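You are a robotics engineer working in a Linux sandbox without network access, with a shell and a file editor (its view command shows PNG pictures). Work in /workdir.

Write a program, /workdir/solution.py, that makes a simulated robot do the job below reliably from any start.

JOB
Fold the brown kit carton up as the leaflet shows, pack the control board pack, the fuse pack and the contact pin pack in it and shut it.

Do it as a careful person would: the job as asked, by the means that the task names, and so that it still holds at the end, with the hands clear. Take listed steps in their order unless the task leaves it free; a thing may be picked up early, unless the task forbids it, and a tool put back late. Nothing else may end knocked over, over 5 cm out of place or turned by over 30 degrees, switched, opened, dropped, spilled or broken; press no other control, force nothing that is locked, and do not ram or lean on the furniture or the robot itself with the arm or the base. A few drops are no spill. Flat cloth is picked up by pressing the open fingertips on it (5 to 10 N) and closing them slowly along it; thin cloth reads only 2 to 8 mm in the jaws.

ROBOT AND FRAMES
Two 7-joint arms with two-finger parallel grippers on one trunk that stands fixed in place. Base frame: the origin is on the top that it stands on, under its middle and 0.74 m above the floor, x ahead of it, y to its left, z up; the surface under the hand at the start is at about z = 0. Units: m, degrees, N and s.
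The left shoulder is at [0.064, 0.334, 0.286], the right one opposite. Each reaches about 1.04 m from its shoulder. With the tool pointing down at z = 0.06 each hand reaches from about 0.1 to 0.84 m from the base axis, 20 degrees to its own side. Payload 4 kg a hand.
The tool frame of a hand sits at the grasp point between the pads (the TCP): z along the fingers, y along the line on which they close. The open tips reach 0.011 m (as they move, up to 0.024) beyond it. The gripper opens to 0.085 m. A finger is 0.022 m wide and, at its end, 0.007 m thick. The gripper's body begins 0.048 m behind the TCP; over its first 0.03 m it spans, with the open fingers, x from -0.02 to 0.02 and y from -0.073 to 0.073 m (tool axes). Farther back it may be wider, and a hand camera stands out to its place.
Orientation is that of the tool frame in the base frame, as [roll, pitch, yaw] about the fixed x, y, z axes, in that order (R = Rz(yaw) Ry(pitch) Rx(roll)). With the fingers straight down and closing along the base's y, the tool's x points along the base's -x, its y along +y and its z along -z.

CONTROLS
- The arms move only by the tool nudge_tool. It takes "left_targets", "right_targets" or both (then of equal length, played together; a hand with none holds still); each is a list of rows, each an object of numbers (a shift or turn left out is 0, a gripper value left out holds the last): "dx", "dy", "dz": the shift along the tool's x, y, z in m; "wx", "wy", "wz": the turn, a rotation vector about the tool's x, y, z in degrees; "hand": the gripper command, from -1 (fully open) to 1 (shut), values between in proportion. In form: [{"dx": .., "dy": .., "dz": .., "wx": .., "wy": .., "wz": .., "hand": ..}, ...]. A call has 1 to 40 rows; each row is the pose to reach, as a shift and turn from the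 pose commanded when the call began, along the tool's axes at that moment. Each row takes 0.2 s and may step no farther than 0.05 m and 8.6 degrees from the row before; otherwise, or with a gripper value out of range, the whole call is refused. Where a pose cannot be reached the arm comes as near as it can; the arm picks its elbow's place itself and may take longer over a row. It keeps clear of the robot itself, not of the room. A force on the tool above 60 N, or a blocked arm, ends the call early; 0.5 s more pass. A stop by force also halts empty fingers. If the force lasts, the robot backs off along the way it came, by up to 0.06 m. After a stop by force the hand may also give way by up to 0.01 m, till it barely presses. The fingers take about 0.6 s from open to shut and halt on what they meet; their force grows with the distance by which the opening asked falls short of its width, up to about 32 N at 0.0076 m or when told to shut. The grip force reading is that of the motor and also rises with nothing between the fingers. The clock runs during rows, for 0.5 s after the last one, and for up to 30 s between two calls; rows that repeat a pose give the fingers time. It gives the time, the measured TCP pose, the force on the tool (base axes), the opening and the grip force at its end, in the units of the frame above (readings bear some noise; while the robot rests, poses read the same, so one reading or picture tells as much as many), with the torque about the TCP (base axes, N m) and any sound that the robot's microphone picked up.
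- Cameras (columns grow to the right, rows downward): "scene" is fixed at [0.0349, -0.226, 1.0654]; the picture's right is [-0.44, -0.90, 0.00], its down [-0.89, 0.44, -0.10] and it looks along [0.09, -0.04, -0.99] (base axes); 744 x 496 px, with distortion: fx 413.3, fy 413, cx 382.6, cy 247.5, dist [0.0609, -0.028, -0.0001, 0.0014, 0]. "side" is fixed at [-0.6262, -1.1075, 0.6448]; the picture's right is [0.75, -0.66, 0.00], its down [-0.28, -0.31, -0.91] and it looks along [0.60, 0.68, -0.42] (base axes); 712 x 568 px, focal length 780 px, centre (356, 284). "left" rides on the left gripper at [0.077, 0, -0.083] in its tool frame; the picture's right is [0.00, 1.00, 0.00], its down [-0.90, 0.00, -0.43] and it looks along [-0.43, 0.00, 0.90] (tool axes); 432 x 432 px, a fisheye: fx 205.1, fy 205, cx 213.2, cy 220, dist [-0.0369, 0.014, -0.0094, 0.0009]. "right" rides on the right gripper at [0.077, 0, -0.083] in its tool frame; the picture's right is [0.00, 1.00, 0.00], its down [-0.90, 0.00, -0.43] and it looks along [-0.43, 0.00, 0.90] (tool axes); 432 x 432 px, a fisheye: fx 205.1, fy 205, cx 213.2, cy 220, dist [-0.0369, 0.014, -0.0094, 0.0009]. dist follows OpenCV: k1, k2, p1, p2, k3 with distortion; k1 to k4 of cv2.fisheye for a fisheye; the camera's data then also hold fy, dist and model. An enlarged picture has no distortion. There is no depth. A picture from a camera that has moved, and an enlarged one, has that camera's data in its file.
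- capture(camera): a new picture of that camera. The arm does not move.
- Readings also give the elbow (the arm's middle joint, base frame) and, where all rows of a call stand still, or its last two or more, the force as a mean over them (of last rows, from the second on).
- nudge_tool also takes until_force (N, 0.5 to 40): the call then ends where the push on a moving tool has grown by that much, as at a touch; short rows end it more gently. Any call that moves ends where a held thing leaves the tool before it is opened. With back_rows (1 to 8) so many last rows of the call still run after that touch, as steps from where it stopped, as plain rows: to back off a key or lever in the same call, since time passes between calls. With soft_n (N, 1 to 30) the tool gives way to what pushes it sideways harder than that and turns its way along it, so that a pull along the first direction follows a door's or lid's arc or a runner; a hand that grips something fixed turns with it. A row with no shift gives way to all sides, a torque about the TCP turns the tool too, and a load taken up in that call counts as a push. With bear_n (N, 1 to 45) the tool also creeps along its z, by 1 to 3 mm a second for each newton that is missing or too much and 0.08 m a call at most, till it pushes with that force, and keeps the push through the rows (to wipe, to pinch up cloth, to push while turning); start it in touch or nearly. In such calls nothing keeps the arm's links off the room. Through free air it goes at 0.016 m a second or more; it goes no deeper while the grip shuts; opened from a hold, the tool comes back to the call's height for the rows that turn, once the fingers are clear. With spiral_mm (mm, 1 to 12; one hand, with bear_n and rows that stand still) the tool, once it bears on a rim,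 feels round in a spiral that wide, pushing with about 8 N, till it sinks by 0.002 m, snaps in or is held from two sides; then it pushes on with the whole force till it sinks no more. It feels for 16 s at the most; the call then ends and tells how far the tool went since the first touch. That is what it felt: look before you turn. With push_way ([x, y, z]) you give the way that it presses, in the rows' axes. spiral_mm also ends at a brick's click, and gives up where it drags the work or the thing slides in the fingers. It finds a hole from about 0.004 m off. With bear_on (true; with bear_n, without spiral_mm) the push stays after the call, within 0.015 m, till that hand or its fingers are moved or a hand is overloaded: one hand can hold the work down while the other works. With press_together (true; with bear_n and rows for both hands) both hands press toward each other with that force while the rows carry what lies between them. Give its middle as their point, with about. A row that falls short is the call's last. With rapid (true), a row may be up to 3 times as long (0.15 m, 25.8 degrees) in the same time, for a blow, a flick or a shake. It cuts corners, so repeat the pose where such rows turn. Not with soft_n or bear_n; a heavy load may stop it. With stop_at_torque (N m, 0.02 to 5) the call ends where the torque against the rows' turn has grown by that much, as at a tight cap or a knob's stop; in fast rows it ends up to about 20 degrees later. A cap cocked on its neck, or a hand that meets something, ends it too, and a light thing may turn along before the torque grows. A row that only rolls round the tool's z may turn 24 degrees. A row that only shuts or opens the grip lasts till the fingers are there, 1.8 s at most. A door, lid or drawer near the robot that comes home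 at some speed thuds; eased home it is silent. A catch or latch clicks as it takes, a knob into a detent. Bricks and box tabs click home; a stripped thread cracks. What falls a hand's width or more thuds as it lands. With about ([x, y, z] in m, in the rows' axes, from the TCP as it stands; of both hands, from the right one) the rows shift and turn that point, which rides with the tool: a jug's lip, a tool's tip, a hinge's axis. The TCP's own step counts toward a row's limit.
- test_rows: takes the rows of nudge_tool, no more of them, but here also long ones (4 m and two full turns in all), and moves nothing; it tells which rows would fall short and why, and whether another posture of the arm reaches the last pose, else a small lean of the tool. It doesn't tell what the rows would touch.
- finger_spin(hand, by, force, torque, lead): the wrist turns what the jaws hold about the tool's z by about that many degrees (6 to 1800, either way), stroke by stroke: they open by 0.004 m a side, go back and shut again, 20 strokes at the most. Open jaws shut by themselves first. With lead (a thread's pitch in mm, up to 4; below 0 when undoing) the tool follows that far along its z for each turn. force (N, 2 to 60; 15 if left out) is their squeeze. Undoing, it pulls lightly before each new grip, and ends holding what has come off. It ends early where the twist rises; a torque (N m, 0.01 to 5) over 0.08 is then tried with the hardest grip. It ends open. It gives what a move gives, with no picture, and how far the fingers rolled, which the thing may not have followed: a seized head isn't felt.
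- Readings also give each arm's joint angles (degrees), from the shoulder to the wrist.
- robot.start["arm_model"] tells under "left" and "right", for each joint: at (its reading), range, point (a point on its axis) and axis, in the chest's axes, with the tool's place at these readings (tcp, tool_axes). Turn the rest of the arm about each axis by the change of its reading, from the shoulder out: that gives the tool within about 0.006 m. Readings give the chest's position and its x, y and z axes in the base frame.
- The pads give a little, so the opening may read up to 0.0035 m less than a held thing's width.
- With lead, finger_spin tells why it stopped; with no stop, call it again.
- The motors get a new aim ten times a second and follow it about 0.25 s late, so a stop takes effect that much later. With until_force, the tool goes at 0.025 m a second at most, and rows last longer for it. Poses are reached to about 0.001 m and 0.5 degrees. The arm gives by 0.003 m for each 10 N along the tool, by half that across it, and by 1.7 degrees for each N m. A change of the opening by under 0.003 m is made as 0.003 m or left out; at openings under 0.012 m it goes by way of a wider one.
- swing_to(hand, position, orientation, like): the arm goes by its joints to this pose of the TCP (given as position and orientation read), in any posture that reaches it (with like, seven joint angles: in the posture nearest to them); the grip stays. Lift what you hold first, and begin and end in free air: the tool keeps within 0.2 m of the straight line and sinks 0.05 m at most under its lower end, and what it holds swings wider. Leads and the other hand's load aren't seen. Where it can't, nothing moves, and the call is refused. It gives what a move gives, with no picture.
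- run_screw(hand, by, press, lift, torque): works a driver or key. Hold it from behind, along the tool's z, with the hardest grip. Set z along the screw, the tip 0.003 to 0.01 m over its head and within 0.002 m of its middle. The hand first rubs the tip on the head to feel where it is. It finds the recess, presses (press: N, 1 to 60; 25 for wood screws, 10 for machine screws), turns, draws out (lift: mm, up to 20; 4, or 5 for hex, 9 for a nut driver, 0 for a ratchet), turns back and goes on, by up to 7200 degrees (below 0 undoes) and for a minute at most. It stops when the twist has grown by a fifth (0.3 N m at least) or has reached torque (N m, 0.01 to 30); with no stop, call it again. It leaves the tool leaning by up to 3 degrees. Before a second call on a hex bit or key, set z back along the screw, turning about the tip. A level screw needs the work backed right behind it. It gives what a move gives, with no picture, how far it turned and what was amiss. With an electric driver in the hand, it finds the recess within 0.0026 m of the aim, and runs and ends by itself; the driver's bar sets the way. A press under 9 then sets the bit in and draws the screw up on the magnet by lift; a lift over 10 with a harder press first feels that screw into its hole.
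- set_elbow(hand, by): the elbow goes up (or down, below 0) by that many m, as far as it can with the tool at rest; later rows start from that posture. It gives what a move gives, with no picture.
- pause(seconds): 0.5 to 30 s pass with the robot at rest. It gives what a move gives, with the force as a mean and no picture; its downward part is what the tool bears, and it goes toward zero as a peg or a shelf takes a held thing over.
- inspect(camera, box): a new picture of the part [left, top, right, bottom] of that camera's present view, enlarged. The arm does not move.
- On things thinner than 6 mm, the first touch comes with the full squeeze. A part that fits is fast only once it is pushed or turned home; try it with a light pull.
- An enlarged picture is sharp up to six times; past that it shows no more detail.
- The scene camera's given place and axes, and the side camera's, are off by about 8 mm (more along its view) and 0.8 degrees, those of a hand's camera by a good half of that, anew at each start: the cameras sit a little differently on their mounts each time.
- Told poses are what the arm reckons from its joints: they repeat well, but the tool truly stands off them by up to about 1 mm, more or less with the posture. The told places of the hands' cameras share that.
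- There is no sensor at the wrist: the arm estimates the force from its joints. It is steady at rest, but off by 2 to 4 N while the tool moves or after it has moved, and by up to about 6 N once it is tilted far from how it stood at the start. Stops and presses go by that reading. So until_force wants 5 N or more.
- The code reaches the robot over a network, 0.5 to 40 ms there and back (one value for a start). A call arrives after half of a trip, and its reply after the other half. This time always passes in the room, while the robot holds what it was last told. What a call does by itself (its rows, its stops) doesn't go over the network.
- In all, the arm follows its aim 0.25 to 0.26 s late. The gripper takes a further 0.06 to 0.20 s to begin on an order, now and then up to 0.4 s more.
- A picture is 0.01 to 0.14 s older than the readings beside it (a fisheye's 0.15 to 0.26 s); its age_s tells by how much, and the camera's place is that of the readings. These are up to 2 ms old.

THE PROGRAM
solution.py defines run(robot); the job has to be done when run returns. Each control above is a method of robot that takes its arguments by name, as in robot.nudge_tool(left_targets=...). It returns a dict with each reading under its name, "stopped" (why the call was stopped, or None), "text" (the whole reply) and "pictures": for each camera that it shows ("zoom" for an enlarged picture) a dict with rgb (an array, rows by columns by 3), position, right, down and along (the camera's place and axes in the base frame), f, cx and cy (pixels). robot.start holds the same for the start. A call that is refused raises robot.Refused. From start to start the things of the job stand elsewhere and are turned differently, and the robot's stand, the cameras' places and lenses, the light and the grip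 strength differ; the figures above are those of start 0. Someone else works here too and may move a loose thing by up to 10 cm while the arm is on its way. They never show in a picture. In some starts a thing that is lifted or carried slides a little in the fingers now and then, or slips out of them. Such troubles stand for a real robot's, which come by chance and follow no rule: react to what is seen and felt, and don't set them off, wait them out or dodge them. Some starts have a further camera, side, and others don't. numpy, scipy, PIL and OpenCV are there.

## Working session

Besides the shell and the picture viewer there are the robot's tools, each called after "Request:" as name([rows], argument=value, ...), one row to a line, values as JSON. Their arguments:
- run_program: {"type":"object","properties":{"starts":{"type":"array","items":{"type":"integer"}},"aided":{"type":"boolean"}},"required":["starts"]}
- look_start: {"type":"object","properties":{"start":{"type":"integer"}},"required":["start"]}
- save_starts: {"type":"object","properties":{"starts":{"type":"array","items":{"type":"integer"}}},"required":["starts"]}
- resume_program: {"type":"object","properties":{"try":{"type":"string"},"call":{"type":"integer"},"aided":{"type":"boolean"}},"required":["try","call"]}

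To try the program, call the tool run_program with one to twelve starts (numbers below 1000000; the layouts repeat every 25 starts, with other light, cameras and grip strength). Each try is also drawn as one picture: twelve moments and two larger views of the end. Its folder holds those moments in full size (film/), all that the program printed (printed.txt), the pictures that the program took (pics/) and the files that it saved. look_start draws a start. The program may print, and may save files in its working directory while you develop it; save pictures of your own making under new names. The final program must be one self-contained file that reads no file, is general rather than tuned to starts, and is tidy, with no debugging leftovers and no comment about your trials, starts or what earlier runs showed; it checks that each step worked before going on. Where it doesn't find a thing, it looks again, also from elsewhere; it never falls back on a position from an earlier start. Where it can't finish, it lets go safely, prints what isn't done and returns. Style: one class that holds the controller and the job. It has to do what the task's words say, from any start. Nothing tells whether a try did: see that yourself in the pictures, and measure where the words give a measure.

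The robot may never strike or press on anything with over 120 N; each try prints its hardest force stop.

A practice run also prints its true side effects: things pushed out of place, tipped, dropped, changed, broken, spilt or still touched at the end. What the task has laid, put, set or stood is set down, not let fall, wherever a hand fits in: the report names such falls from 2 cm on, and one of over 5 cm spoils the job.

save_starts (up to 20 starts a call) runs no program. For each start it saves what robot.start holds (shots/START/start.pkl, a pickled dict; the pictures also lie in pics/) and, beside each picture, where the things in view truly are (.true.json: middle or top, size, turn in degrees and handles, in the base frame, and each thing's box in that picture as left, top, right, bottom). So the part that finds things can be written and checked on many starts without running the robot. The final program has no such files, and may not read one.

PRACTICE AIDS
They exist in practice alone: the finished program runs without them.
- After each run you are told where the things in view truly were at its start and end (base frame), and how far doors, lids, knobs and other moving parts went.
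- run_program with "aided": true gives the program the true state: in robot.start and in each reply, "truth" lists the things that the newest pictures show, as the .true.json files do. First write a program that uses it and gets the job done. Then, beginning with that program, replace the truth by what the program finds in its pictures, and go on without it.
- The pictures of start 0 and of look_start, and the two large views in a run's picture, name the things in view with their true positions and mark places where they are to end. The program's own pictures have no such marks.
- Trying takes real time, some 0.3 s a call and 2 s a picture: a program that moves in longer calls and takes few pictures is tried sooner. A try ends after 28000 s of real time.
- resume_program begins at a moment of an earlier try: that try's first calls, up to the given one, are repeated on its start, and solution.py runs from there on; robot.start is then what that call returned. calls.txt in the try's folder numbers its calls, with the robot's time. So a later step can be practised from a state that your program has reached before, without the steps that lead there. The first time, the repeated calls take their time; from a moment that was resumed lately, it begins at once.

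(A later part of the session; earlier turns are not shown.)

```bash
cd /workdir/dev; cat lg.sh; cat logs.sh; ls /workdir; ls /workdir/* -d | tail -3; cat foot_dev.py
```

```text
#!/bin/bash
# lg.sh RUN : only what is unusual
W=${W:-170} /workdir/dev/logs.sh $1 "REFUSED|   w | == | track .*err|aside|packed|station|heard: click|${2:-xxxx}"
#!/bin/bash
# logs.sh RUN [grep-v pattern]
cd /workdir; for D in runs/$1*; do echo "--- $D"; cat $D/log.txt | grep -v -E "${2:-^$}" | uniq | sed "s/'//g; s/front ear/fe/g; s/back ear/be/g; s/far /f/g; s/near /n/g; s/: / /g; s/  */ /g" | cut -c1-${W:-220}; done
__pycache__
dev
pics
runs
shots
solution.py
start0
/workdir/shots
/workdir/solution.py
/workdir/start0

import time as _t, os
from PIL import Image
np.set_printoptions(precision=4,suppress=True,linewidth=200)
_LOG=open('log.txt','w')
def print(*a,end='\n'):
    _LOG.write(' '.join(map(str,a))+end);_LOG.flush()
class Spy:
    def __init__(s,r): s.r=r;s.start=r.start;s.Refused=r.Refused;s.truth={};s.n=0;s.take(r.start);s.verbose=False
    def take(s,r):
        s.fresh={t['name'].replace('brown kit carton ',''):t for t in r.get('truth') or []}; s.truth.update(s.fresh)
    def __getattr__(s,k):
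        def f(**a):
            try: r=getattr(s.r,k)(**a)
            except s.Refused as e:
                print('  REFUSED',k,a.get('hand'),str(e)[:160]); raise
            s.n+=1; s.take(r)
            ex=[l for l in r['text'].split('\n') if not l.startswith(('time','left_','right_','chest','left joints','right joints')) and 'of its own' not in l]
            ex=[e for e in ex if e and e!='taken' and 'stops so far' not in e and 'as much as was asked' not in e]
            if ex: print('  #%d'%s.n,k,[e[:200] for e in ex])
            return r
        return f
class Dev(CartonPacker):
    loud=False; rescue=True; watch=None; show=()
    def __init__(s,robot):
        super().__init__(Spy(robot)); s.pics0=robot.start['pictures']; s.records=[]; s.aided=bool(robot.start.get('truth')); s.c0=_t.process_time()
    def T(s): return '#%d t%.0f c%.0f'%(s.robot.n,s.state['time'],_t.process_time()-s.c0)
    def local(s,p): return np.round(apply(np.linalg.inv(s.carton),p)*1000+(0,0,1.5),1)
    def play(s,paths,pace=0.02,**o):
        ok=super().play(paths,pace,**o)
        if s.loud==2:
            s.robot.capture(camera='scene'); s.seen=dict(s.robot.fresh); pose,ang=s.true_state()
            if pose is not None: print('   w',[round(ang.get(x,999)) for x in('back','lid','flap')],s.local(pose[:3,3])[:2],'%.1f'%turn_between(s.carton,pose),end=' ')
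        if s.loud or not ok and not o:
            for h in paths: print('  '+s.T(),h[0],'tip',s.local(tip_of(s.measured(h))),'lag',np.round(s.carton[:3,:3].T@s.lag(h)*1000,1),'F',np.round(s.carton[:3,:3].T@s.state[h+'_force'],0),'w',s.state[h+'_grip_width'],'' if ok else 'SHORT')
        return ok
    def names(s,side):
        far='right' if side>0 else 'left'; near='left' if side>0 else 'right'
        m={'front':'front wall','rim':'wall top','inner':'inner wall','back':'back wall','lid':'lid','flap':'lid flap'}
        for e,t in(('far',far),('near',near)):
            m.update({e+' side':t+' side',e+' front ear':t+' front ear',e+' back ear':t+' back ear',e+' wing':t+' lid wing'})
        return m
    def look(s,*cams):
        out=[]
        for c in cams:
            v=super().look(c)[0]; s.seen.update(s.robot.fresh); out.append(v)
            s.shots.append(dict(n=s.robot.n,camera=c,joints={h:s.state[h+'_joint angles'] for h in HANDS},widths={h:s.aim[h].width for h in HANDS}))
        return out
    seen={}; shots=[]
    def true_state(s):
        seen=s.seen; T=seen.get('brown kit carton')
        if not T: return None,{}
        a=np.radians(T['yaw']); side=1 if np.cos(a)>0 else -1; c=np.array(T['centre'][:2]); src=[(0,0)];dst=[c]
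        for n,p in(('front wall',(0,-.0767)),('back wall',(0,.0767)),('right side',(.0916,0)),('left side',(-.0916,0))):
            if n in seen: src.append(p);dst.append(seen[n]['pivot'][:2])
        def res(x):
            R=np.array([[np.cos(x[2]),-np.sin(x[2])],[np.sin(x[2]),np.cos(x[2])]])
            return np.r_[(np.array(src)@R.T+x[:2]-dst).ravel(),0.1*(x[2]-a)]
        x=least_squares(res,[*c,a]).x; a=x[2]
        return frame(np.column_stack([side*np.array([np.cos(a),np.sin(a),0]),(-np.sin(a),np.cos(a),0),UP]),(*x[:2],CARD/2)),{k:seen[n]['now'] for k,n in s.names(side).items() if n in seen}
    def report(s,what,folded=(),failed=False):
        pose,ang=s.true_state()
        if pose is None: print(s.T(),what,s.carton[:2,3],{k:round(s.angles[k]) for k in folded}); return
        e=np.round((s.carton-pose)[:2,3]*1000,1); y=turn_between(pose,s.carton)
        off={k:(round(s.angles[k]),round(v)) for k,v in ang.items() if k in folded or abs(s.angles[k]-v)>(14 if 'ear' in k or k in('rim','inner') else 5)}
        bad=failed or apart(pose,s.carton)>0.004 or any(abs(a-b)>20 for k,(a,b) in off.items() if k not in('rim','inner'))
        if bad or off or apart(pose,s.carton)>0.0025 or what!='track': print(s.T(),'BADVISION' if bad else '',what,pose[:2,3].round(3),'%.0f'%np.degrees(pose[1,0]),'err',e,'%.1f'%y,off or '','shots%d'%len(s.shots) if len(s.shots)>2 else '')
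        if bad and s.rescue: s.carton=pose; s.angles={**s.angles,**ang}; s.update_obstacles()
        return pose,ang
    def track(s,cameras=HANDS,folded=()):
        s.seen={}; s.shots=[]; rec=dict(n=s.robot.n,carton=s.carton,angles=s.angles,folded=list(folded),errors=dict(s.camera_errors),casts=dict(s.casts),shots=s.shots); failed=False; old=s.carton
        try: super().track(cameras,folded)
        except Stuck as e:
            print(s.T(),'TRACK FAILED',e); failed=True
            if not(s.aided and s.rescue): raise
        finally:
            rec['got']=(s.carton,s.angles); rec['truth']=s.true_state(); s.records.append(rec); _p.dump(s.records,open('records.pkl','wb'))
        s.report('moved%.0f'%(1000*apart(old,s.carton)) if apart(old,s.carton)>0.005 else 'track',folded,failed)
    def survey(s):
        try: super().survey()
        except Stuck as e:
            print('SURVEY FAILED',e); raise
        s.report('survey'); len(s.packs)<3 and print('packs',list(s.packs))
        _p.dump({k:getattr(s,k) for k in('bare','inland','open','clutter','leaflet','packs','carton','camera_errors')},open('map.pkl','wb'))
    def find_pack(s,name,views):
        ok=super().find_pack(name,views); t=s.robot.truth.get(name)
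        if ok and t and len(views)==1:
            e=(s.packs[name][:2,3]-t['centre'][:2])*1000; y=(turn_between(np.eye(4),s.packs[name])-t['yaw']+90)%180-90
            if np.abs(e).max()>2.5 or abs(y)>2: print('  pack err',name.split()[-2],views[0].camera,e.round(1),'%.1f'%y)
        if not ok: print(s.T(),'pack not seen',name.split()[-2],[v.camera for v in views][:3])
        return ok
    def zoom(s,cam,p,half=0.16):
        c=s.pics0.get(cam) or s.pics0['scene']; cam=cam if cam in s.pics0 else 'scene'
        q=(np.array(p)-c['position'])@np.array([c['right'],c['down'],c['along']]).T
        u,v,w=c['cx']+c['f']*q[0]/q[2],c['cy']+c['f']*q[1]/q[2],c['f']*half/q[2]; H,W=c['rgb'].shape[:2]
        s.robot.inspect(camera=cam,box=[int(max(0,u-w)),int(max(0,v-.75*w)),int(min(W-1,u+w)),int(min(H-1,v+.75*w))])
    def route(s,hand,goal,width,direct,ceiling=None):
        r=super().route(hand,goal,width,direct,ceiling)
        if ceiling and (not r and ceiling>.3 or r and os.environ.get('V')): print(s.T(),'low route',ceiling,r and len(r),s.forward(hand,s.joints(hand))[0][:2,3].round(2),s.forward(hand,goal)[0][:2,3].round(2))
        return r
    def stage(s,plan,pin):
        z=lambda st:' '.join('%.1f'%v for v in s.carton[:3,:2].T@st.pose[:3,2])+' '+'uv'[int(abs(s.lengthwise@st.pose[:3,1])>.7)]
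        print(s.T(),'==',s.now,plan.move.hand[0],z(plan.move.steps[0]),'c%.1f'%plan.cost,*(('pin','%.2f,%.2f'%pin.move.tag[:2],z(pin.move.steps[0]),'c%.1f'%pin.cost) if pin else ()))
        return super().stage(plan,pin)
    def do(s,hand,stroke,shift=0.0):
        w=s.watch and s.watch(s,stroke)
        if not w: return super().do(hand,stroke,shift)
        n,names=w; parts=[stroke.steps[k:k+n] for k in range(0,len(stroke.steps),n)]
        for k,p in enumerate(parts):
            super().do(hand,Stroke(p,stroke.pace,stroke.hold if k==len(parts)-1 else 0),shift)
            s.robot.capture(camera=hand); s.seen=dict(s.robot.fresh); ang=s.true_state()[1]
            print('   w',hand[0],s.local(tip_of(s.measured(hand))),'lag',np.round(s.carton[:3,:3].T@s.lag(hand)*1000,1),'F',np.round(s.carton[:3,:3].T@s.state[hand+'_force'],0),'%.0f'%(1000*s.state[hand+'_grip_width']),[round(ang.get(x,999)) for x in names])
    def make(s,fold):
        s.now=fold.name; s.works=fold.works.__name__; super().make(fold); s.save()
        if fold.name in('near back ear','rim','lid'): s.zoom('side',s.at(0,0,0.03),0.17)
    def shut(s,*a):
        s.loud=2*s.aided
        try: super().shut(*a)
        finally: s.loud=False
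    def save(s): _p.dump({k:{h:tuple(v) for h,v in s.aim.items()} if k=='aim' else getattr(s,k) for k in STATE},open('state%d.pkl'%s.robot.n,'wb'))
    def load(s,path):
        for k,v in _p.load(open(path,'rb')).items(): setattr(s,k,{h:Step(*x) for h,x in v.items()} if k=='aim' else v)
        s.pics0={'scene':s.robot.capture(camera='scene')['pictures']['scene']}; s.aided=True; s.update_obstacles()
    def hands_off(s):
        e=_s.exc_info()[1]
        if e: print(s.T(),'TROUBLE',e)
        super().hands_off()
    def station_for(s,fold):
        p=super().station_for(fold); print(s.T(),'station',fold.name,p[:2,3].round(3),'%.0f'%np.degrees(p[1,0]),'here' if p is s.carton else ''); return p
    def set_aside(s,name,swept):
        super().set_aside(name,swept); print(s.T(),'aside',name.split()[-2],s.packs[name][:2,3].round(2))
    def pack(s,name):
        super().pack(name); print(s.T(),'packed',name.split()[-2],(s.packed[name][:2,3]*1000).round(0)); s.save()
STATE=('aim','pinning','carrying','carton','planned','angles','leaflet','clutter','packs','packed','casts','camera_errors','bare','inland','open')
import pickle as _p, sys as _s
def run(robot):
    d=Dev(robot)
    try: trial(d)
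    except Stuck as e: print('STUCK',e)
    except Exception:
        import traceback; print(traceback.format_exc())
    print(d.T(),'END')
```

```bash
cd /workdir/dev; W=190 ./logs.sh 069 "REFUSED|   w | track .*err|aside|packed|station|== (far|near) (side|front|back|wing)|== flap|== back|== lid|heard: click|^ +#[0-9]+ t[0-9]+ c[0-9]+ [lr] tip .*[0-9] $" | cut -c1-170 | head -190
```

```text
--- runs/069_start25
#56 t113 c14 survey [ 0.041 -0.162] -18 err [1. 0.6] 0.2 shots11
#91 t179 c22 moved16 [ 0.067 -0.102] -14 err [2. 1.] -0.2 
#105 t198 c22 moved24 [0.137 0.037] 0 err [0.9 0.5] 0.0 
#120 t214 c23 moved12 [0.134 0.061] 0 err [ 1.1 -1.1] -0.0 
 #139 swing_to [stopped (right hand) the force on the tool passed its limit at 60 N (the readings are from after the stop); the commanded pose is now the measured one]
#190 t321 c31 moved19 [0.176 0.129] 12 err [ 1.7 -0.2] -0.1 
#322 t528 c44 moved10 [0.182 0.036] 5 err [0.6 1.3] 0.1 
#379 t611 c51 moved6 [ 0.168 -0.044] 1 err [ 1. -0.1] -0.3 
#403 t650 c54 == inner r 0.0 -0.2 u c0.7 pin 0.00,0.04 0.5 0.0 v c1.6
#436 t702 c55 moved6 [ 0.168 -0.049] 1 err [0.6 2. ] -0.2 {inner (47, 43)} 
#436 t702 c55 == inner r -0.2 0.0 v c2.4
#457 t732 c57 == front r 0.0 -0.2 u c0.8
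#478 t771 c58 == rim l 0.0 -0.1 v c0.6 pin 0.00,0.15 -0.5 0.0 v c2.8
#525 t842 c62 moved9 [0.194 0.061] -3 err [ 1.5 -0. ] -0.4 
#675 t1091 c82 moved12 [ 0.208 -0.006] 1 err [2.6 1.2] -0.2 
 #762 swing_to [stopped (right hand) the arm was blocked; the commanded pose is now the measured one]
 #763 swing_to [stopped (right hand) the force on the tool passed its limit at 60 N (the readings are from after the stop); the commanded pose is now the measured one]
 pack err fuse right [1. 1.2] -2.5
 #790 swing_to [stopped (right hand) the force on the tool passed its limit at 63 N (the readings are from after the stop); the commanded pose is now the measured one]
 #791 swing_to [stopped (right hand) the force on the tool passed its limit at 60 N (the readings are from after the stop); the commanded pose is now the measured one]
 #792 swing_to [stopped (right hand) the force on the tool passed its limit at 60 N (the readings are from after the stop); the commanded pose is now the measured one]
 #793 swing_to [stopped (right hand) the force on the tool passed its limit at 60 N (the readings are from after the stop); the commanded pose is now the measured one]
#869 t1370 c99 moved6 [0.268 0.041] -11 err [1.1 1.3] -0.4 {back (88, 89), lid (89, 93), flap (91, 87)} 
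#871 t1372 c99 END
--- runs/069_start28
#48 t97 c13 survey [0.081 0.158] -11 err [ 0. -0.7] -0.1 shots11
#84 t166 c17 moved37 [ 0.224 -0.018] -8 err [-0.1 -1.2] 0.3 
#98 t183 c18 moved5 [ 0.235 -0.074] -3 err [0.6 0.9] 0.2 
 #259 nudge_tool [stopped in row 23 (right hand) the arm was blocked; the commanded pose is now the measured one]
 #259 t450 c45 r tip [-72.9 -87.4 36.8] lag [0. 0. 0.] F [ 1. -1. 1.] w 0.0 SHORT
#259 t450 c45 TROUBLE a hand was stopped on its way
#264 t453 c45 moved24 [ 0.263 -0.067] 4 err [-0.8 -1.1] -0.1 {nfe (0, 12)} 
#309 t520 c50 == inner r 0.0 -0.2 u c2.2 pin 0.00,0.04 -0.0 -0.3 v c0.5
#339 t577 c52 == inner r -0.2 0.0 v c2.1
#360 t608 c53 == front r 0.0 -0.4 u c1.2 pin 0.00,0.15 -0.2 -0.2 v c2.3
#390 t655 c54 == rim r 0.0 -0.1 v c0.8
 #521 nudge_tool [the left wrist leant on something, up to 9 N]
 #522 pause [the left wrist leant on something, up to 10 N]
#529 t889 c64 moved7 [ 0.269 -0.074] 2 err [-0.1 0.8] -0.2 {back (37, 34)} 
#678 t1110 c89 TRACK FAILED the carton does not look as it should
#678 t1110 c89 BADVISION moved467 [ 0.265 -0.194] 1 err [-0.4 -0. ] -179.8 {back (88, 62), lid (91, 28), flap (91, 73)} shots6
#698 t1145 c100 moved80 [ 0.225 -0.263] 7 err [ 0.2 -0.8] 0.2 {flap (54, 72)} shots6
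#766 t1232 c108 moved111 [ 0.22 -0.386] -3 err [-0.3 -0.9] 0.1 {back (61, 62), lid (29, 29), flap (59, 78), fwing (80, 72)} shots3
 #769 swing_to [heard thud, thud]
#784 t1260 c120 TRACK FAILED the carton does not look as it should
#784 t1260 c121 BADVISION moved756 [ 0.232 -0.529] 1 err [-471.4 743.1] 103.7 shots6
Stopped, since no hand can draw the carton to where there is room. Not done shutting the carton.
#785 t1270 c122 END
--- runs/069_start37
#47 t98 c14 survey [0.135 0.155] 9 err [-1.4 -0.2] 0.2 shots11
#101 t194 c19 moved45 [ 0.236 -0.011] 0 err [-1.2 -1.6] 0.1 
#246 t429 c30 moved7 [ 0.248 -0.067] 2 err [-1.6 -0.6] -0.1 {nfe (82, 86)} 
#270 t467 c33 == inner l -0.0 -0.1 u c0.5 pin 0.00,0.04 0.5 -0.0 u c2.6
#302 t519 c34 == inner l 0.0 0.0 v c0.6
#324 t550 c35 == front l -0.0 -0.1 u c0.5
#345 t589 c36 == rim r -0.0 -0.1 v c1.3 pin 0.00,0.15 0.0 0.0 v c2.2
 #375 nudge_tool [stopped in row 4 (left hand) the force on the tool passed its limit at 60 N (the readings are from after the stop); the commanded pose is now the measur
 #375 t636 c38 r tip [ 0.4 -53.3 14.8] lag [0. 0. 0.] F [-0. 1. 0.] w 0.0 SHORT
#375 t636 c38 TROUBLE a hand was stopped on its way
#380 t640 c38 moved28 [ 0.248 -0.096] 2 err [-1.3 0.3] -0.1 {front (50, 51), rim (9, 12), inner (75, 73)} 
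#380 t640 c39 == rim r -0.2 -0.1 v c1.6 pin 0.00,0.15 0.0 0.0 v c2.1
 #396 nudge_tool [stopped in row 17 (right hand) the force on the tool passed its limit at 65 N (the readings are from after the stop); the commanded pose is now the meas
 #396 t661 c39 r tip [ -0.7 -36.6 34.5] lag [0. 0. 0.] F [0. 1. 2.] w 0.0 SHORT
#396 t661 c39 TROUBLE a hand was stopped on its way
#401 t665 c40 == rim r -0.2 -0.1 v c1.5 pin 0.00,0.15 0.0 0.0 v c2.1
 #417 nudge_tool [stopped in row 17 (right hand) the force on the tool passed its limit at 63 N (the readings are from after the stop); the commanded pose is now the meas
 #417 t685 c41 r tip [ -0.7 -36.5 34.9] lag [0. 0. 0.] F [-1. 1. 1.] w 0.0 SHORT
#417 t685 c41 TROUBLE a hand was stopped on its way
#422 t689 c42 == rim r -0.2 -0.1 v c1.6 pin 0.00,0.15 0.0 0.0 v c2.1
 #438 nudge_tool [stopped in row 17 (right hand) the force on the tool passed its limit at 62 N (the readings are from after the stop); the commanded pose is now the meas
 #438 t709 c42 r tip [ -0.2 -36.6 35.8] lag [0. 0. 0.] F [-1. 1. 2.] w 0.0 SHORT
#438 t709 c42 TROUBLE a hand was stopped on its way
#443 t713 c43 == rim r -0.2 -0.1 v c1.6 pin 0.00,0.15 0.0 0.0 v c2.1
 #459 nudge_tool [stopped in row 17 (right hand) the force on the tool passed its limit at 65 N (the readings are from after the stop); the commanded pose is now the meas
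 #459 t733 c44 r tip [ -0.8 -37.2 35.5] lag [0. 0. 0.] F [-1. 2. 1.] w 0.0 SHORT
#459 t733 c44 TROUBLE a hand was stopped on its way
#464 t737 c45 == rim r -0.2 -0.1 v c1.6 pin 0.00,0.15 0.0 0.0 v c2.1
 #480 nudge_tool [stopped in row 17 (right hand) the force on the tool passed its limit at 66 N (the readings are from after the stop); the commanded pose is now the meas
 #480 t758 c45 r tip [ -0.6 -36.7 35.6] lag [0. 0. 0.] F [-1. 1. 1.] w 0.0 SHORT
#480 t758 c45 TROUBLE a hand was stopped on its way
Stopped, since a hand was stopped on its way. Not done folding the rim, folding the flap, folding the nwing, folding the fwing, folding the back, making room to shut the 
#486 t763 c46 END
--- runs/069_start39
#48 t100 c14 survey [0.109 0.172] -14 err [ 0.2 -0.1] 0.1 shots11
 pack err fuse left [ 0.6 -0.6] 2.3
#101 t193 c19 moved51 [ 0.22 -0.005] -9 err [ 0.6 -0.2] 0.3 
#115 t210 c20 moved12 [ 0.229 -0.072] -5 err [1.1 1.9] 0.0 
 #251 nudge_tool [stopped in row 23 (left hand) the force on the tool passed its limit at 60 N (the readings are from after the stop); the commanded pose is now the measu
 #251 t425 c32 r tip [-64.9 -88.6 32.7] lag [0. 0. 0.] F [ 0. 1. -1.] w 0.0 SHORT
#251 t425 c32 TROUBLE a hand was stopped on its way
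#256 t429 c32 BADVISION moved9 [ 0.243 -0.071] -1 err [-0.2 -0. ] 0.2 {nfe (4, 67)} 
#301 t494 c35 == inner l -0.0 -0.1 u c0.5 pin 0.00,0.04 0.5 -0.0 v c2.4
#334 t547 c37 == inner l 0.0 0.0 v c0.6
#355 t577 c37 == front l 0.0 -0.1 u c0.5
#376 t616 c39 == rim r -0.2 -0.1 v c1.6 pin 0.00,0.15 0.0 0.0 v c2.2
#553 t910 c51 moved7 [ 0.246 -0.081] -2 err [0.4 0.6] -0.0 {back (36, 32)} 
 pack err fuse left [ 0.4 -0. ] -2.2
#684 t1097 c59 END
--- runs/069_start41
#43 t68 c13 survey [ 0.233 -0.298] 14 err [-0.3 -0.7] 0.3 shots11
 pack err fuse right [ 1.3 -0.5] -2.4
#99 t173 c18 moved14 [ 0.234 -0.081] 3 err [-0.2 0.5] 0.1 
 #235 nudge_tool [stopped in row 23 (left hand) the force on the tool passed its limit at 60 N (the readings are from after the stop); the commanded pose is now the measu
 #235 t390 c31 r tip [-66.8 -83.9 31.7] lag [0. 0. 0.] F [-0. 1. 2.] w 0.0 SHORT
#235 t390 c31 TROUBLE a hand was stopped on its way
#240 t393 c31 BADVISION moved10 [ 0.244 -0.067] 1 err [-1. -0.4] -0.0 {nfe (4, 66)} 
#285 t460 c35 == inner l 0.0 -0.1 u c0.5 pin 0.00,0.04 0.5 -0.0 u c2.5
#316 t512 c37 == inner l 0.0 0.0 v c0.6
#337 t543 c37 == front l 0.0 -0.1 u c0.5
#358 t582 c39 == rim r -0.0 -0.1 v c1.4 pin 0.00,0.15 0.0 0.0 v c2.2
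#517 t843 c49 moved6 [ 0.248 -0.077] -1 err [ 0.1 -0.1] 0.3 {back (38, 38)} 
#638 t1008 c54 moved7 [ 0.248 -0.083] -2 err [-0.7 -0.4] 0.2 {back (88, 87), lid (90, 94), flap (91, 86)} 
#640 t1009 c54 END
--- runs/069_start43
#58 t107 c14 survey [0.094 0.144] 5 err [-0.1 0.9] -0.0 shots11
#114 t209 c18 moved48 [ 0.161 -0.011] 4 err [-0.2 -0.4] 0.1 
#128 t223 c19 moved15 [ 0.173 -0.058] 6 err [-0.2 0.1] -0.0 
#142 t238 c20 moved10 [ 0.173 -0.068] 9 err [-0.4 1.4] 0.1 
#211 t344 c27 moved29 [0.082 0.083] 1 err [-0.1 1. ] -0.2 
#225 t360 c28 moved18 [0.086 0.112] -4 err [0.2 1.2] 0.0 
#239 t375 c29 moved9 [0.089 0.122] -8 err [0. 0.9] 0.0 
#316 t492 c34 moved9 [0.091 0.161] -4 err [-0.2 1.1] -0.0 
#330 t506 c35 moved5 [0.091 0.163] -2 err [-0.2 1.1] -0.1 
Stopped, since there is no place where both hands reach the carton. Not done folding the fbe, folding the nfe, folding the nbe, folding the inner, folding the front, fold
#358 t553 c38 END
--- runs/069_start46
#43 t82 c15 survey [ 0.143 -0.172] 3 err [0.2 0.1] -0.0 shots11
 pack err board right [-2.1 2.6] -0.2
#101 t191 c20 moved13 [ 0.219 -0.077] -4 err [1.5 1.3] -0.1 
 #236 nudge_tool [stopped in row 23 (left hand) the force on the tool passed its limit at 60 N (the readings are from after the stop); the commanded pose is now the measu
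 #236 t403 c31 r tip [-63.1 -70.5 25.7] lag [0. 0. 0.] F [ 1. 0. -1.] w 0.0 SHORT
#236 t403 c31 TROUBLE a hand was stopped on its way
#241 t406 c31 BADVISION moved15 [ 0.234 -0.062] -3 err [-1. 0.3] -0.3 {nfe (4, 69)} 
#292 t484 c35 == inner l -0.0 -0.1 u c0.5 pin 0.00,0.04 0.5 -0.0 v c2.2
#329 t538 c37 == inner l 0.0 0.0 v c0.6
#350 t568 c37 == front l 0.0 -0.1 u c0.4
#375 t609 c40 == rim r -0.2 -0.1 v c1.6 pin 0.00,0.15 0.0 0.0 v c2.3
#412 t673 c41 TROUBLE the tabs of the front wall do not click into their slots
#417 t677 c42 == rim r -0.2 -0.1 v c1.7 pin 0.00,0.15 0.0 0.0 v c2.1
#442 t713 c43 TROUBLE the tabs of the front wall do not click into their slots
#447 t717 c44 == rim r -0.2 -0.1 v c1.7 pin 0.00,0.15 0.0 0.0 v c2.1
#472 t752 c44 TROUBLE the tabs of the front wall do not click into their slots
#477 t756 c46 == rim r -0.2 -0.1 v c1.7 pin 0.00,0.15 0.0 0.0 v c2.1
#502 t793 c47 TROUBLE the tabs of the front wall do not click into their slots
#507 t797 c49 == rim r -0.2 -0.1 v c1.7 pin 0.00,0.15 0.0 0.0 v c2.1
#532 t834 c49 TROUBLE the tabs of the front wall do not click into their slots
#537 t837 c50 == rim r -0.2 -0.1 v c1.7 pin 0.00,0.15 0.0 0.0 v c2.1
#562 t873 c51 TROUBLE the tabs of the front wall do not click into their slots
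Stopped, since the tabs of the front wall do not click into their slots. Not done folding the rim, folding the flap, folding the nwing, folding the fwing, folding the bac
#568 t878 c51 END
--- runs/069_start48
#45 t89 c15 survey [0.176 0.12 ] 25 err [-0.5 -0.7] 0.2 shots11
 #56 swing_to [heard thud, stopped (left hand) the held thing left the tool; the commanded pose is now the measured one]
#99 t186 c20 moved36 [ 0.243 -0.051] 16 err [-0.6 -1.4] -0.0 
#113 t206 c21 moved11 [ 0.247 -0.075] 5 err [-0.3 -1.1] 0.2 
#260 t440 c32 moved7 [ 0.249 -0.071] 3 err [-2.2 0.3] -0.2 {nfe (81, 86)} 
#284 t478 c35 == inner l 0.0 -0.1 u c0.5 pin 0.00,0.04 0.5 -0.0 v c2.7
#316 t528 c36 == inner l 0.0 0.0 v c0.6
#338 t559 c37 == front l 0.0 -0.1 u c0.5
#359 t600 c39 == rim r 0.0 -0.1 v c1.3 pin 0.00,0.15 0.0 0.0 v c2.2
#397 t662 c41 moved6 [ 0.251 -0.076] 3 err [-0.7 -1. ] -0.0 {front (88, 89), rim (85, 90), inner (95, 90)} 
#559 t935 c53 pack not seen fuse [scene]
 #604 swing_to [stopped (left hand) the held thing left the tool; the commanded pose is now the measured one]
#631 t1040 c59 pack not seen pin [scene]
#709 t1137 c63 moved7 [ 0.253 -0.089] 2 err [-1.6 -0.3] -0.3 {back (88, 87), lid (90, 94), flap (91, 86)} 
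#711 t1138 c63 END
--- runs/069_start49
#45 t71 c14 survey [ 0.267 -0.297] 0 err [-0.7 -1.1] -0.2 shots11
#103 t182 c28 moved24 [ 0.21 -0.096] 3 err [ 0.3 -0.2] -0.1 
#117 t196 c29 moved6 [ 0.188 -0.077] 2 err [ 0.5 -0.2] -0.1 
#273 t443 c42 BADVISION moved37 [ 0.203 -0.044] 7 err [-0.8 -0.7] 0.3 {fside (90, 85), nfe (82, 30)} 
#285 t465 c43 BADVISION moved10 [ 0.199 -0.049] 7 err [ 0.3 -4.1] -0.7 
#317 t510 c46 moved11 [ 0.238 -0.073] 5 err [-0.9 0.3] -0.7 
#356 t563 c49 == inner l -0.0 -0.1 u c0.5 pin 0.00,0.04 0.5 -0.0 v c2.7
#388 t613 c50 == inner l 0.0 0.0 v c0.7
#410 t644 c51 == front l 0.0 -0.1 u c0.5
#430 t682 c53 == rim r -0.2 -0.1 v c1.5 pin 0.00,0.15 0.0 0.0 v c2.2
#467 t742 c54 moved5 [ 0.244 -0.081] 2 err [-0.8 -0.4] -0.2 {front (90, 89), rim (85, 89), inner (95, 90)} 
#589 t947 c64 moved10 [ 0.245 -0.09 ] 0 err [0.1 1.4] 0.3 {back (33, 36)} 
#607 t974 c66 moved9 [ 0.245 -0.096] -4 err [ 0.6 -0.3] 0.4 {back (33, 37)} 
#625 t1002 c68 moved11 [ 0.245 -0.101] -8 err [ 0.7 -0.6] 0.2 {back (32, 37)} 
#635 t1019 c71 moved6 [ 0.246 -0.095] -8 err [ 0.7 -1.1] -0.2 {lid (-16, -22)} 
#643 t1028 c71 moved11 [ 0.24 -0.065] -5 err [ 0.8 -1.4] -0.0 {lid (-16, -22)} 
#685 t1079 c74 moved15 [ 0.237 -0.087] -7 err [ 0.9 -1.1] 0.4 {back (33, 38)} 
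#704 t1106 c77 moved8 [ 0.239 -0.07 ] -4 err [ 0.7 -2. ] -0.0 {lid (-17, -23)} 
#746 t1158 c80 moved13 [ 0.237 -0.088] -6 err [ 1. -0.6] 0.5 {back (33, 37)} 
#755 t1175 c84 moved5 [ 0.239 -0.082] -7 err [ 0.9 -1.9] -0.1 {lid (-16, -22)} 
#792 t1223 c87 moved13 [ 0.264 -0.082] -6 err [ 0.5 -1.2] 0.4 {back (32, 38)} 
Stopped, since the back does not stay folded. Not done folding the back, making room to shut the carton, packing the control board pack, packing the fuse pack, packing th
```

```bash
cd /workdir/dev; for s in 28 39 41 46 49 37 48 25 67 59 80; do echo "-- $s"; grep -A3 "== near front ear" ../runs/069_start$s/log.txt | cut -c1-200 | head -8; done; echo; grep -h "== near front ear" ../runs/068*/log.txt ../runs/066*/log.txt
```

```text
-- 28
#241 t421 c45 == near front ear r -0.2 -0.2 v c2.9 pin 0.00,0.10 -0.4 -0.4 v c0.9
  #259 nudge_tool ['stopped in row 23 (right hand): the arm was blocked; the commanded pose is now the measured one']
  #259 t450 c45 r tip [-72.9 -87.4  36.8] lag [0. 0. 0.] F [ 1. -1.  1.] w 0.0 SHORT
#259 t450 c45 TROUBLE a hand was stopped on its way
--
#264 t453 c47 == near front ear r -0.2 -0.2 v c2.1 pin 0.00,0.10 -0.4 -0.4 v c0.9
#285 t483 c48  track [ 0.266 -0.063] 4 err [-0.8 -1.4] 0.2 {'near front ear': (84, 82)} 
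#285 t483 c48 == near back ear l -0.2 0.0 u c1.4 pin 0.00,-0.10 -0.3 -0.0 v c0.8
-- 39
#234 t396 c31 == near front ear r -0.2 -0.2 u c3.1 pin 0.00,0.10 -0.4 -0.4 v c1.0
  #251 nudge_tool ['stopped in row 23 (left hand): the force on the tool passed its limit at 60 N (the readings are from after the stop); the commanded pose is now the measured one']
  #251 t425 c32 r tip [-64.9 -88.6  32.7] lag [0. 0. 0.] F [ 0.  1. -1.] w 0.0 SHORT
#251 t425 c32 TROUBLE a hand was stopped on its way
--
#256 t429 c33 == near front ear r -0.2 -0.2 u c2.6 pin 0.00,0.10 -0.4 -0.4 v c0.9
#277 t457 c34  track [ 0.243 -0.072] -1 err [-0.6 -0.7] -0.0 {'near front ear': (82, 82)} 
#277 t457 c34 == near back ear l -0.2 -0.0 v c1.8 pin 0.00,-0.10 -0.3 -0.0 v c0.8
-- 41
#218 t359 c30 == near front ear r -0.2 -0.2 u c3.0 pin 0.00,0.10 -0.4 -0.4 v c1.0
  #235 nudge_tool ['stopped in row 23 (left hand): the force on the tool passed its limit at 60 N (the readings are from after the stop); the commanded pose is now the measured one']
  #235 t390 c31 r tip [-66.8 -83.9  31.7] lag [0. 0. 0.] F [-0.  1.  2.] w 0.0 SHORT
#235 t390 c31 TROUBLE a hand was stopped on its way
--
#240 t393 c32 == near front ear r -0.2 -0.2 u c2.5 pin 0.00,0.10 -0.4 -0.4 v c0.9
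#261 t423 c33  track [ 0.244 -0.067] 1 err [-0.7 -1.8] -0.5 {'near front ear': (82, 82)} 
#261 t423 c34 == near back ear l -0.2 0.0 v c1.8 pin 0.00,-0.10 -0.3 0.0 v c0.8
-- 46
#219 t374 c31 == near front ear r -0.2 -0.2 u c3.1 pin 0.00,0.10 -0.4 -0.4 v c1.0
  #236 nudge_tool ['stopped in row 23 (left hand): the force on the tool passed its limit at 60 N (the readings are from after the stop); the commanded pose is now the measured one']
  #236 t403 c31 r tip [-63.1 -70.5  25.7] lag [0. 0. 0.] F [ 1.  0. -1.] w 0.0 SHORT
#236 t403 c31 TROUBLE a hand was stopped on its way
--
#241 t406 c32 == near front ear l 0.0 0.0 v c0.9 pin 0.03,0.04 -0.4 0.4 v c1.0
#253 t429 c33  track [ 0.234 -0.062] -3 err [-1.7 -1.9] -0.3  
#268 t452 c33  track [ 0.234 -0.062] -3 err [-1.4 -1.7] -0.2 {'near front ear': (84, 83)} 
-- 49
#250 t409 c41 == near front ear l -0.2 -0.2 v c1.9 pin 0.00,0.10 -0.5 0.0 v c1.8
#258 t420 c41  track [ 0.182 -0.074] 0 err [-1.7 -0.5] -0.0 {'far side': (90, 85)} 
#265 t426 c41  track [ 0.182 -0.074] 0 err [-1.9 -0.5] 0.0 {'far side': (90, 85)} 
#273 t443 c42 BADVISION moved37 [ 0.203 -0.044] 7 err [-0.8 -0.7] 0.3 {'far side': (90, 85), 'near front ear': (82, 30)} 
#273 t443 c43 == near front ear r -0.2 -0.2 u c2.6 pin 0.00,0.10 -0.4 -0.4 v c1.8
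#285 t465 c43 BADVISION moved10 [ 0.199 -0.049] 7 err [ 0.3 -4.1] -0.7  
#292 t471 c44 BADVISION track [ 0.199 -0.049] 7 err [ 1.  -4.4] -1.0  
#300 t488 c44  track [ 0.199 -0.049] 7 err [ 0.5 -3.4] -1.2 {'near front ear': (82, 84)} 
-- 37
#223 t390 c30 == near front ear r -0.2 -0.2 u c2.8 pin 0.00,0.10 -0.4 -0.4 v c1.0
#246 t429 c30  moved7 [ 0.248 -0.067] 2 err [-1.6 -0.6] -0.1 {'near front ear': (82, 86)} 
#246 t429 c31 == near back ear l -0.2 -0.0 v c1.9 pin 0.00,-0.10 -0.3 -0.0 v c0.8
#269 t467 c32  track [ 0.247 -0.068] 2 err [-1.2 -0.7] 0.1 {'near back ear': (88, 85)} 
-- 48
#237 t401 c32 == near front ear r -0.2 -0.2 u c2.9 pin 0.00,0.10 -0.4 -0.4 v c1.0
#260 t440 c32  moved7 [ 0.249 -0.071] 3 err [-2.2  0.3] -0.2 {'near front ear': (81, 86)} 
#260 t440 c33 == near back ear l -0.2 0.0 v c2.0 pin 0.00,-0.10 -0.3 0.0 v c0.8
#275 t461 c33  track [ 0.249 -0.072] 3 err [-1.4 -2.9] 0.0  
-- 25
#336 t543 c45 == near front ear r 0.0 0.0 v c0.4 pin 0.03,0.04 -0.2 0.2 v c0.9
#359 t579 c46  track [0.18  0.035] 2 err [0.4 1.8] 0.2 {'near front ear': (85, 83)} 
#359 t579 c50 station near back ear [ 0.165 -0.045] 0 
#379 t611 c51  moved6 [ 0.168 -0.044] 1 err [ 1.  -0.1] -0.3  
-- 67
#223 t377 c30 == near front ear r -0.2 -0.2 u c2.9 pin 0.00,0.10 -0.4 -0.4 v c1.0
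  #240 nudge_tool ['stopped in row 23 (left hand): the force on the tool passed its limit at 60 N (the readings are from after the stop); the commanded pose is now the measured one']
  #240 t406 c30 r tip [-65.3 -84.5  31.1] lag [0. 0. 0.] F [ 0. -0. -1.] w 0.0 SHORT
#240 t406 c30 TROUBLE a hand was stopped on its way
--
#245 t410 c32 == near front ear r -0.2 -0.2 u c2.5 pin 0.00,0.10 -0.4 -0.4 v c0.9
#266 t439 c32  track [ 0.244 -0.067] 1 err [ 0.4 -0.6] -0.5 {'near front ear': (82, 83)} 
#266 t439 c33 == near back ear l -0.2 0.0 v c1.8 pin 0.00,-0.10 -0.3 0.0 v c0.8
-- 59
#277 t466 c47 == near front ear r -0.2 -0.2 u c2.9 pin 0.00,0.10 -0.4 -0.4 v c0.9
#293 t486 c47  track [ 0.235 -0.074] 2 err [-0.8 -3. ] -0.1  
#301 t503 c48  moved9 [ 0.239 -0.069] 3 err [-1.1  0. ] -0.1 {'near front ear': (83, 79)} 
#302 t505 c49 == near front ear r -0.2 -0.2 u c2.6 pin 0.00,0.10 -0.4 -0.4 v c0.9
#314 t515 c49  track [ 0.238 -0.07 ] 3 err [-1.1 -3. ] -0.1  
#322 t532 c49  track [ 0.238 -0.07 ] 3 err [-1.1 -3.4] -0.1 {'near front ear': (86, 84)} 
#322 t532 c50 == near back ear l -0.4 -0.0 v c2.8 pin 0.00,-0.10 -0.4 0.4 v c1.1
-- 80
#206 t344 c31 == near front ear r -0.2 -0.2 u c3.0 pin 0.00,0.10 -0.4 -0.4 v c1.0
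#229 t383 c32  moved8 [ 0.242 -0.072] -1 err [-1.7  0.8] -0.4 {'near front ear': (82, 86)} 
#229 t383 c32 == near back ear l -0.2 -0.0 v c1.6 pin 0.00,-0.10 -0.3 -0.0 v c0.9
#252 t420 c33  track [ 0.242 -0.073] -1 err [-0.9  0.1] -0.2 {'near back ear': (88, 85)} 

#203 t376 c47 == near front ear r 0.0 0.0 v c0.4 pin 0.03,0.04 -0.2 0.2 u c0.8
#190 t347 c42 == near front ear r 0.0 0.0 v c1.1 pin 0.03,0.04 -0.2 0.2 u c0.8
#192 t347 c31 == near front ear l 0.0 0.0 v c0.4 pin 0.03,0.04 -0.2 0.2 v c0.8
#192 t362 c37 == near front ear l -0.2 -0.2 v c2.0 pin 0.00,0.10 0.4 -0.4 v c0.8
#215 t404 c40 == near front ear l -0.2 -0.0 u c1.2
#204 t359 c39 == near front ear l -0.2 -0.0 v c1.7 pin 0.00,0.10 -0.3 -0.0 v c1.1
#208 t388 c37 == near front ear l 0.0 0.0 v c1.2 pin 0.03,0.04 -0.4 0.4 v c0.9
#172 t319 c30 == near front ear l 0.0 0.0 v c0.4 pin 0.03,0.04 -0.2 0.2 v c0.8
#200 t405 c30 == near front ear l 0.0 0.0 v c1.4 pin 0.00,0.10 -0.4 0.4 v c1.5
#187 t340 c34 == near front ear l 0.0 0.0 v c1.3 pin 0.03,0.04 -0.2 0.2 v c0.8
#170 t352 c39 == near front ear l -0.2 0.0 u c0.9 pin 0.00,0.10 0.5 -0.0 v c2.3
#179 t372 c43 == near front ear l -0.2 0.0 v c0.9 pin 0.00,0.10 0.5 -0.0 v c2.1
#149 t320 c38 == near front ear r 0.0 0.0 v c1.6 pin 0.03,0.04 -0.2 0.2 u c0.9
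#175 t358 c49 == near front ear l 0.0 0.0 v c1.7 pin 0.03,0.04 -0.4 0.4 v c0.9
#171 t329 c32 == near front ear l 0.0 0.0 v c0.4 pin 0.03,0.04 -0.4 0.4 v c0.9
#146 t319 c31 == near front ear l -0.2 -0.2 v c2.3 pin 0.00,0.10 0.4 -0.4 u c0.9
#167 t354 c33 == near front ear l -0.2 0.0 v c0.8 pin 0.00,0.10 0.5 -0.0 v c2.5
#199 t364 c43 == near front ear l -0.2 -0.0 v c2.1 pin 0.00,0.10 -0.3 -0.0 v c0.7
```

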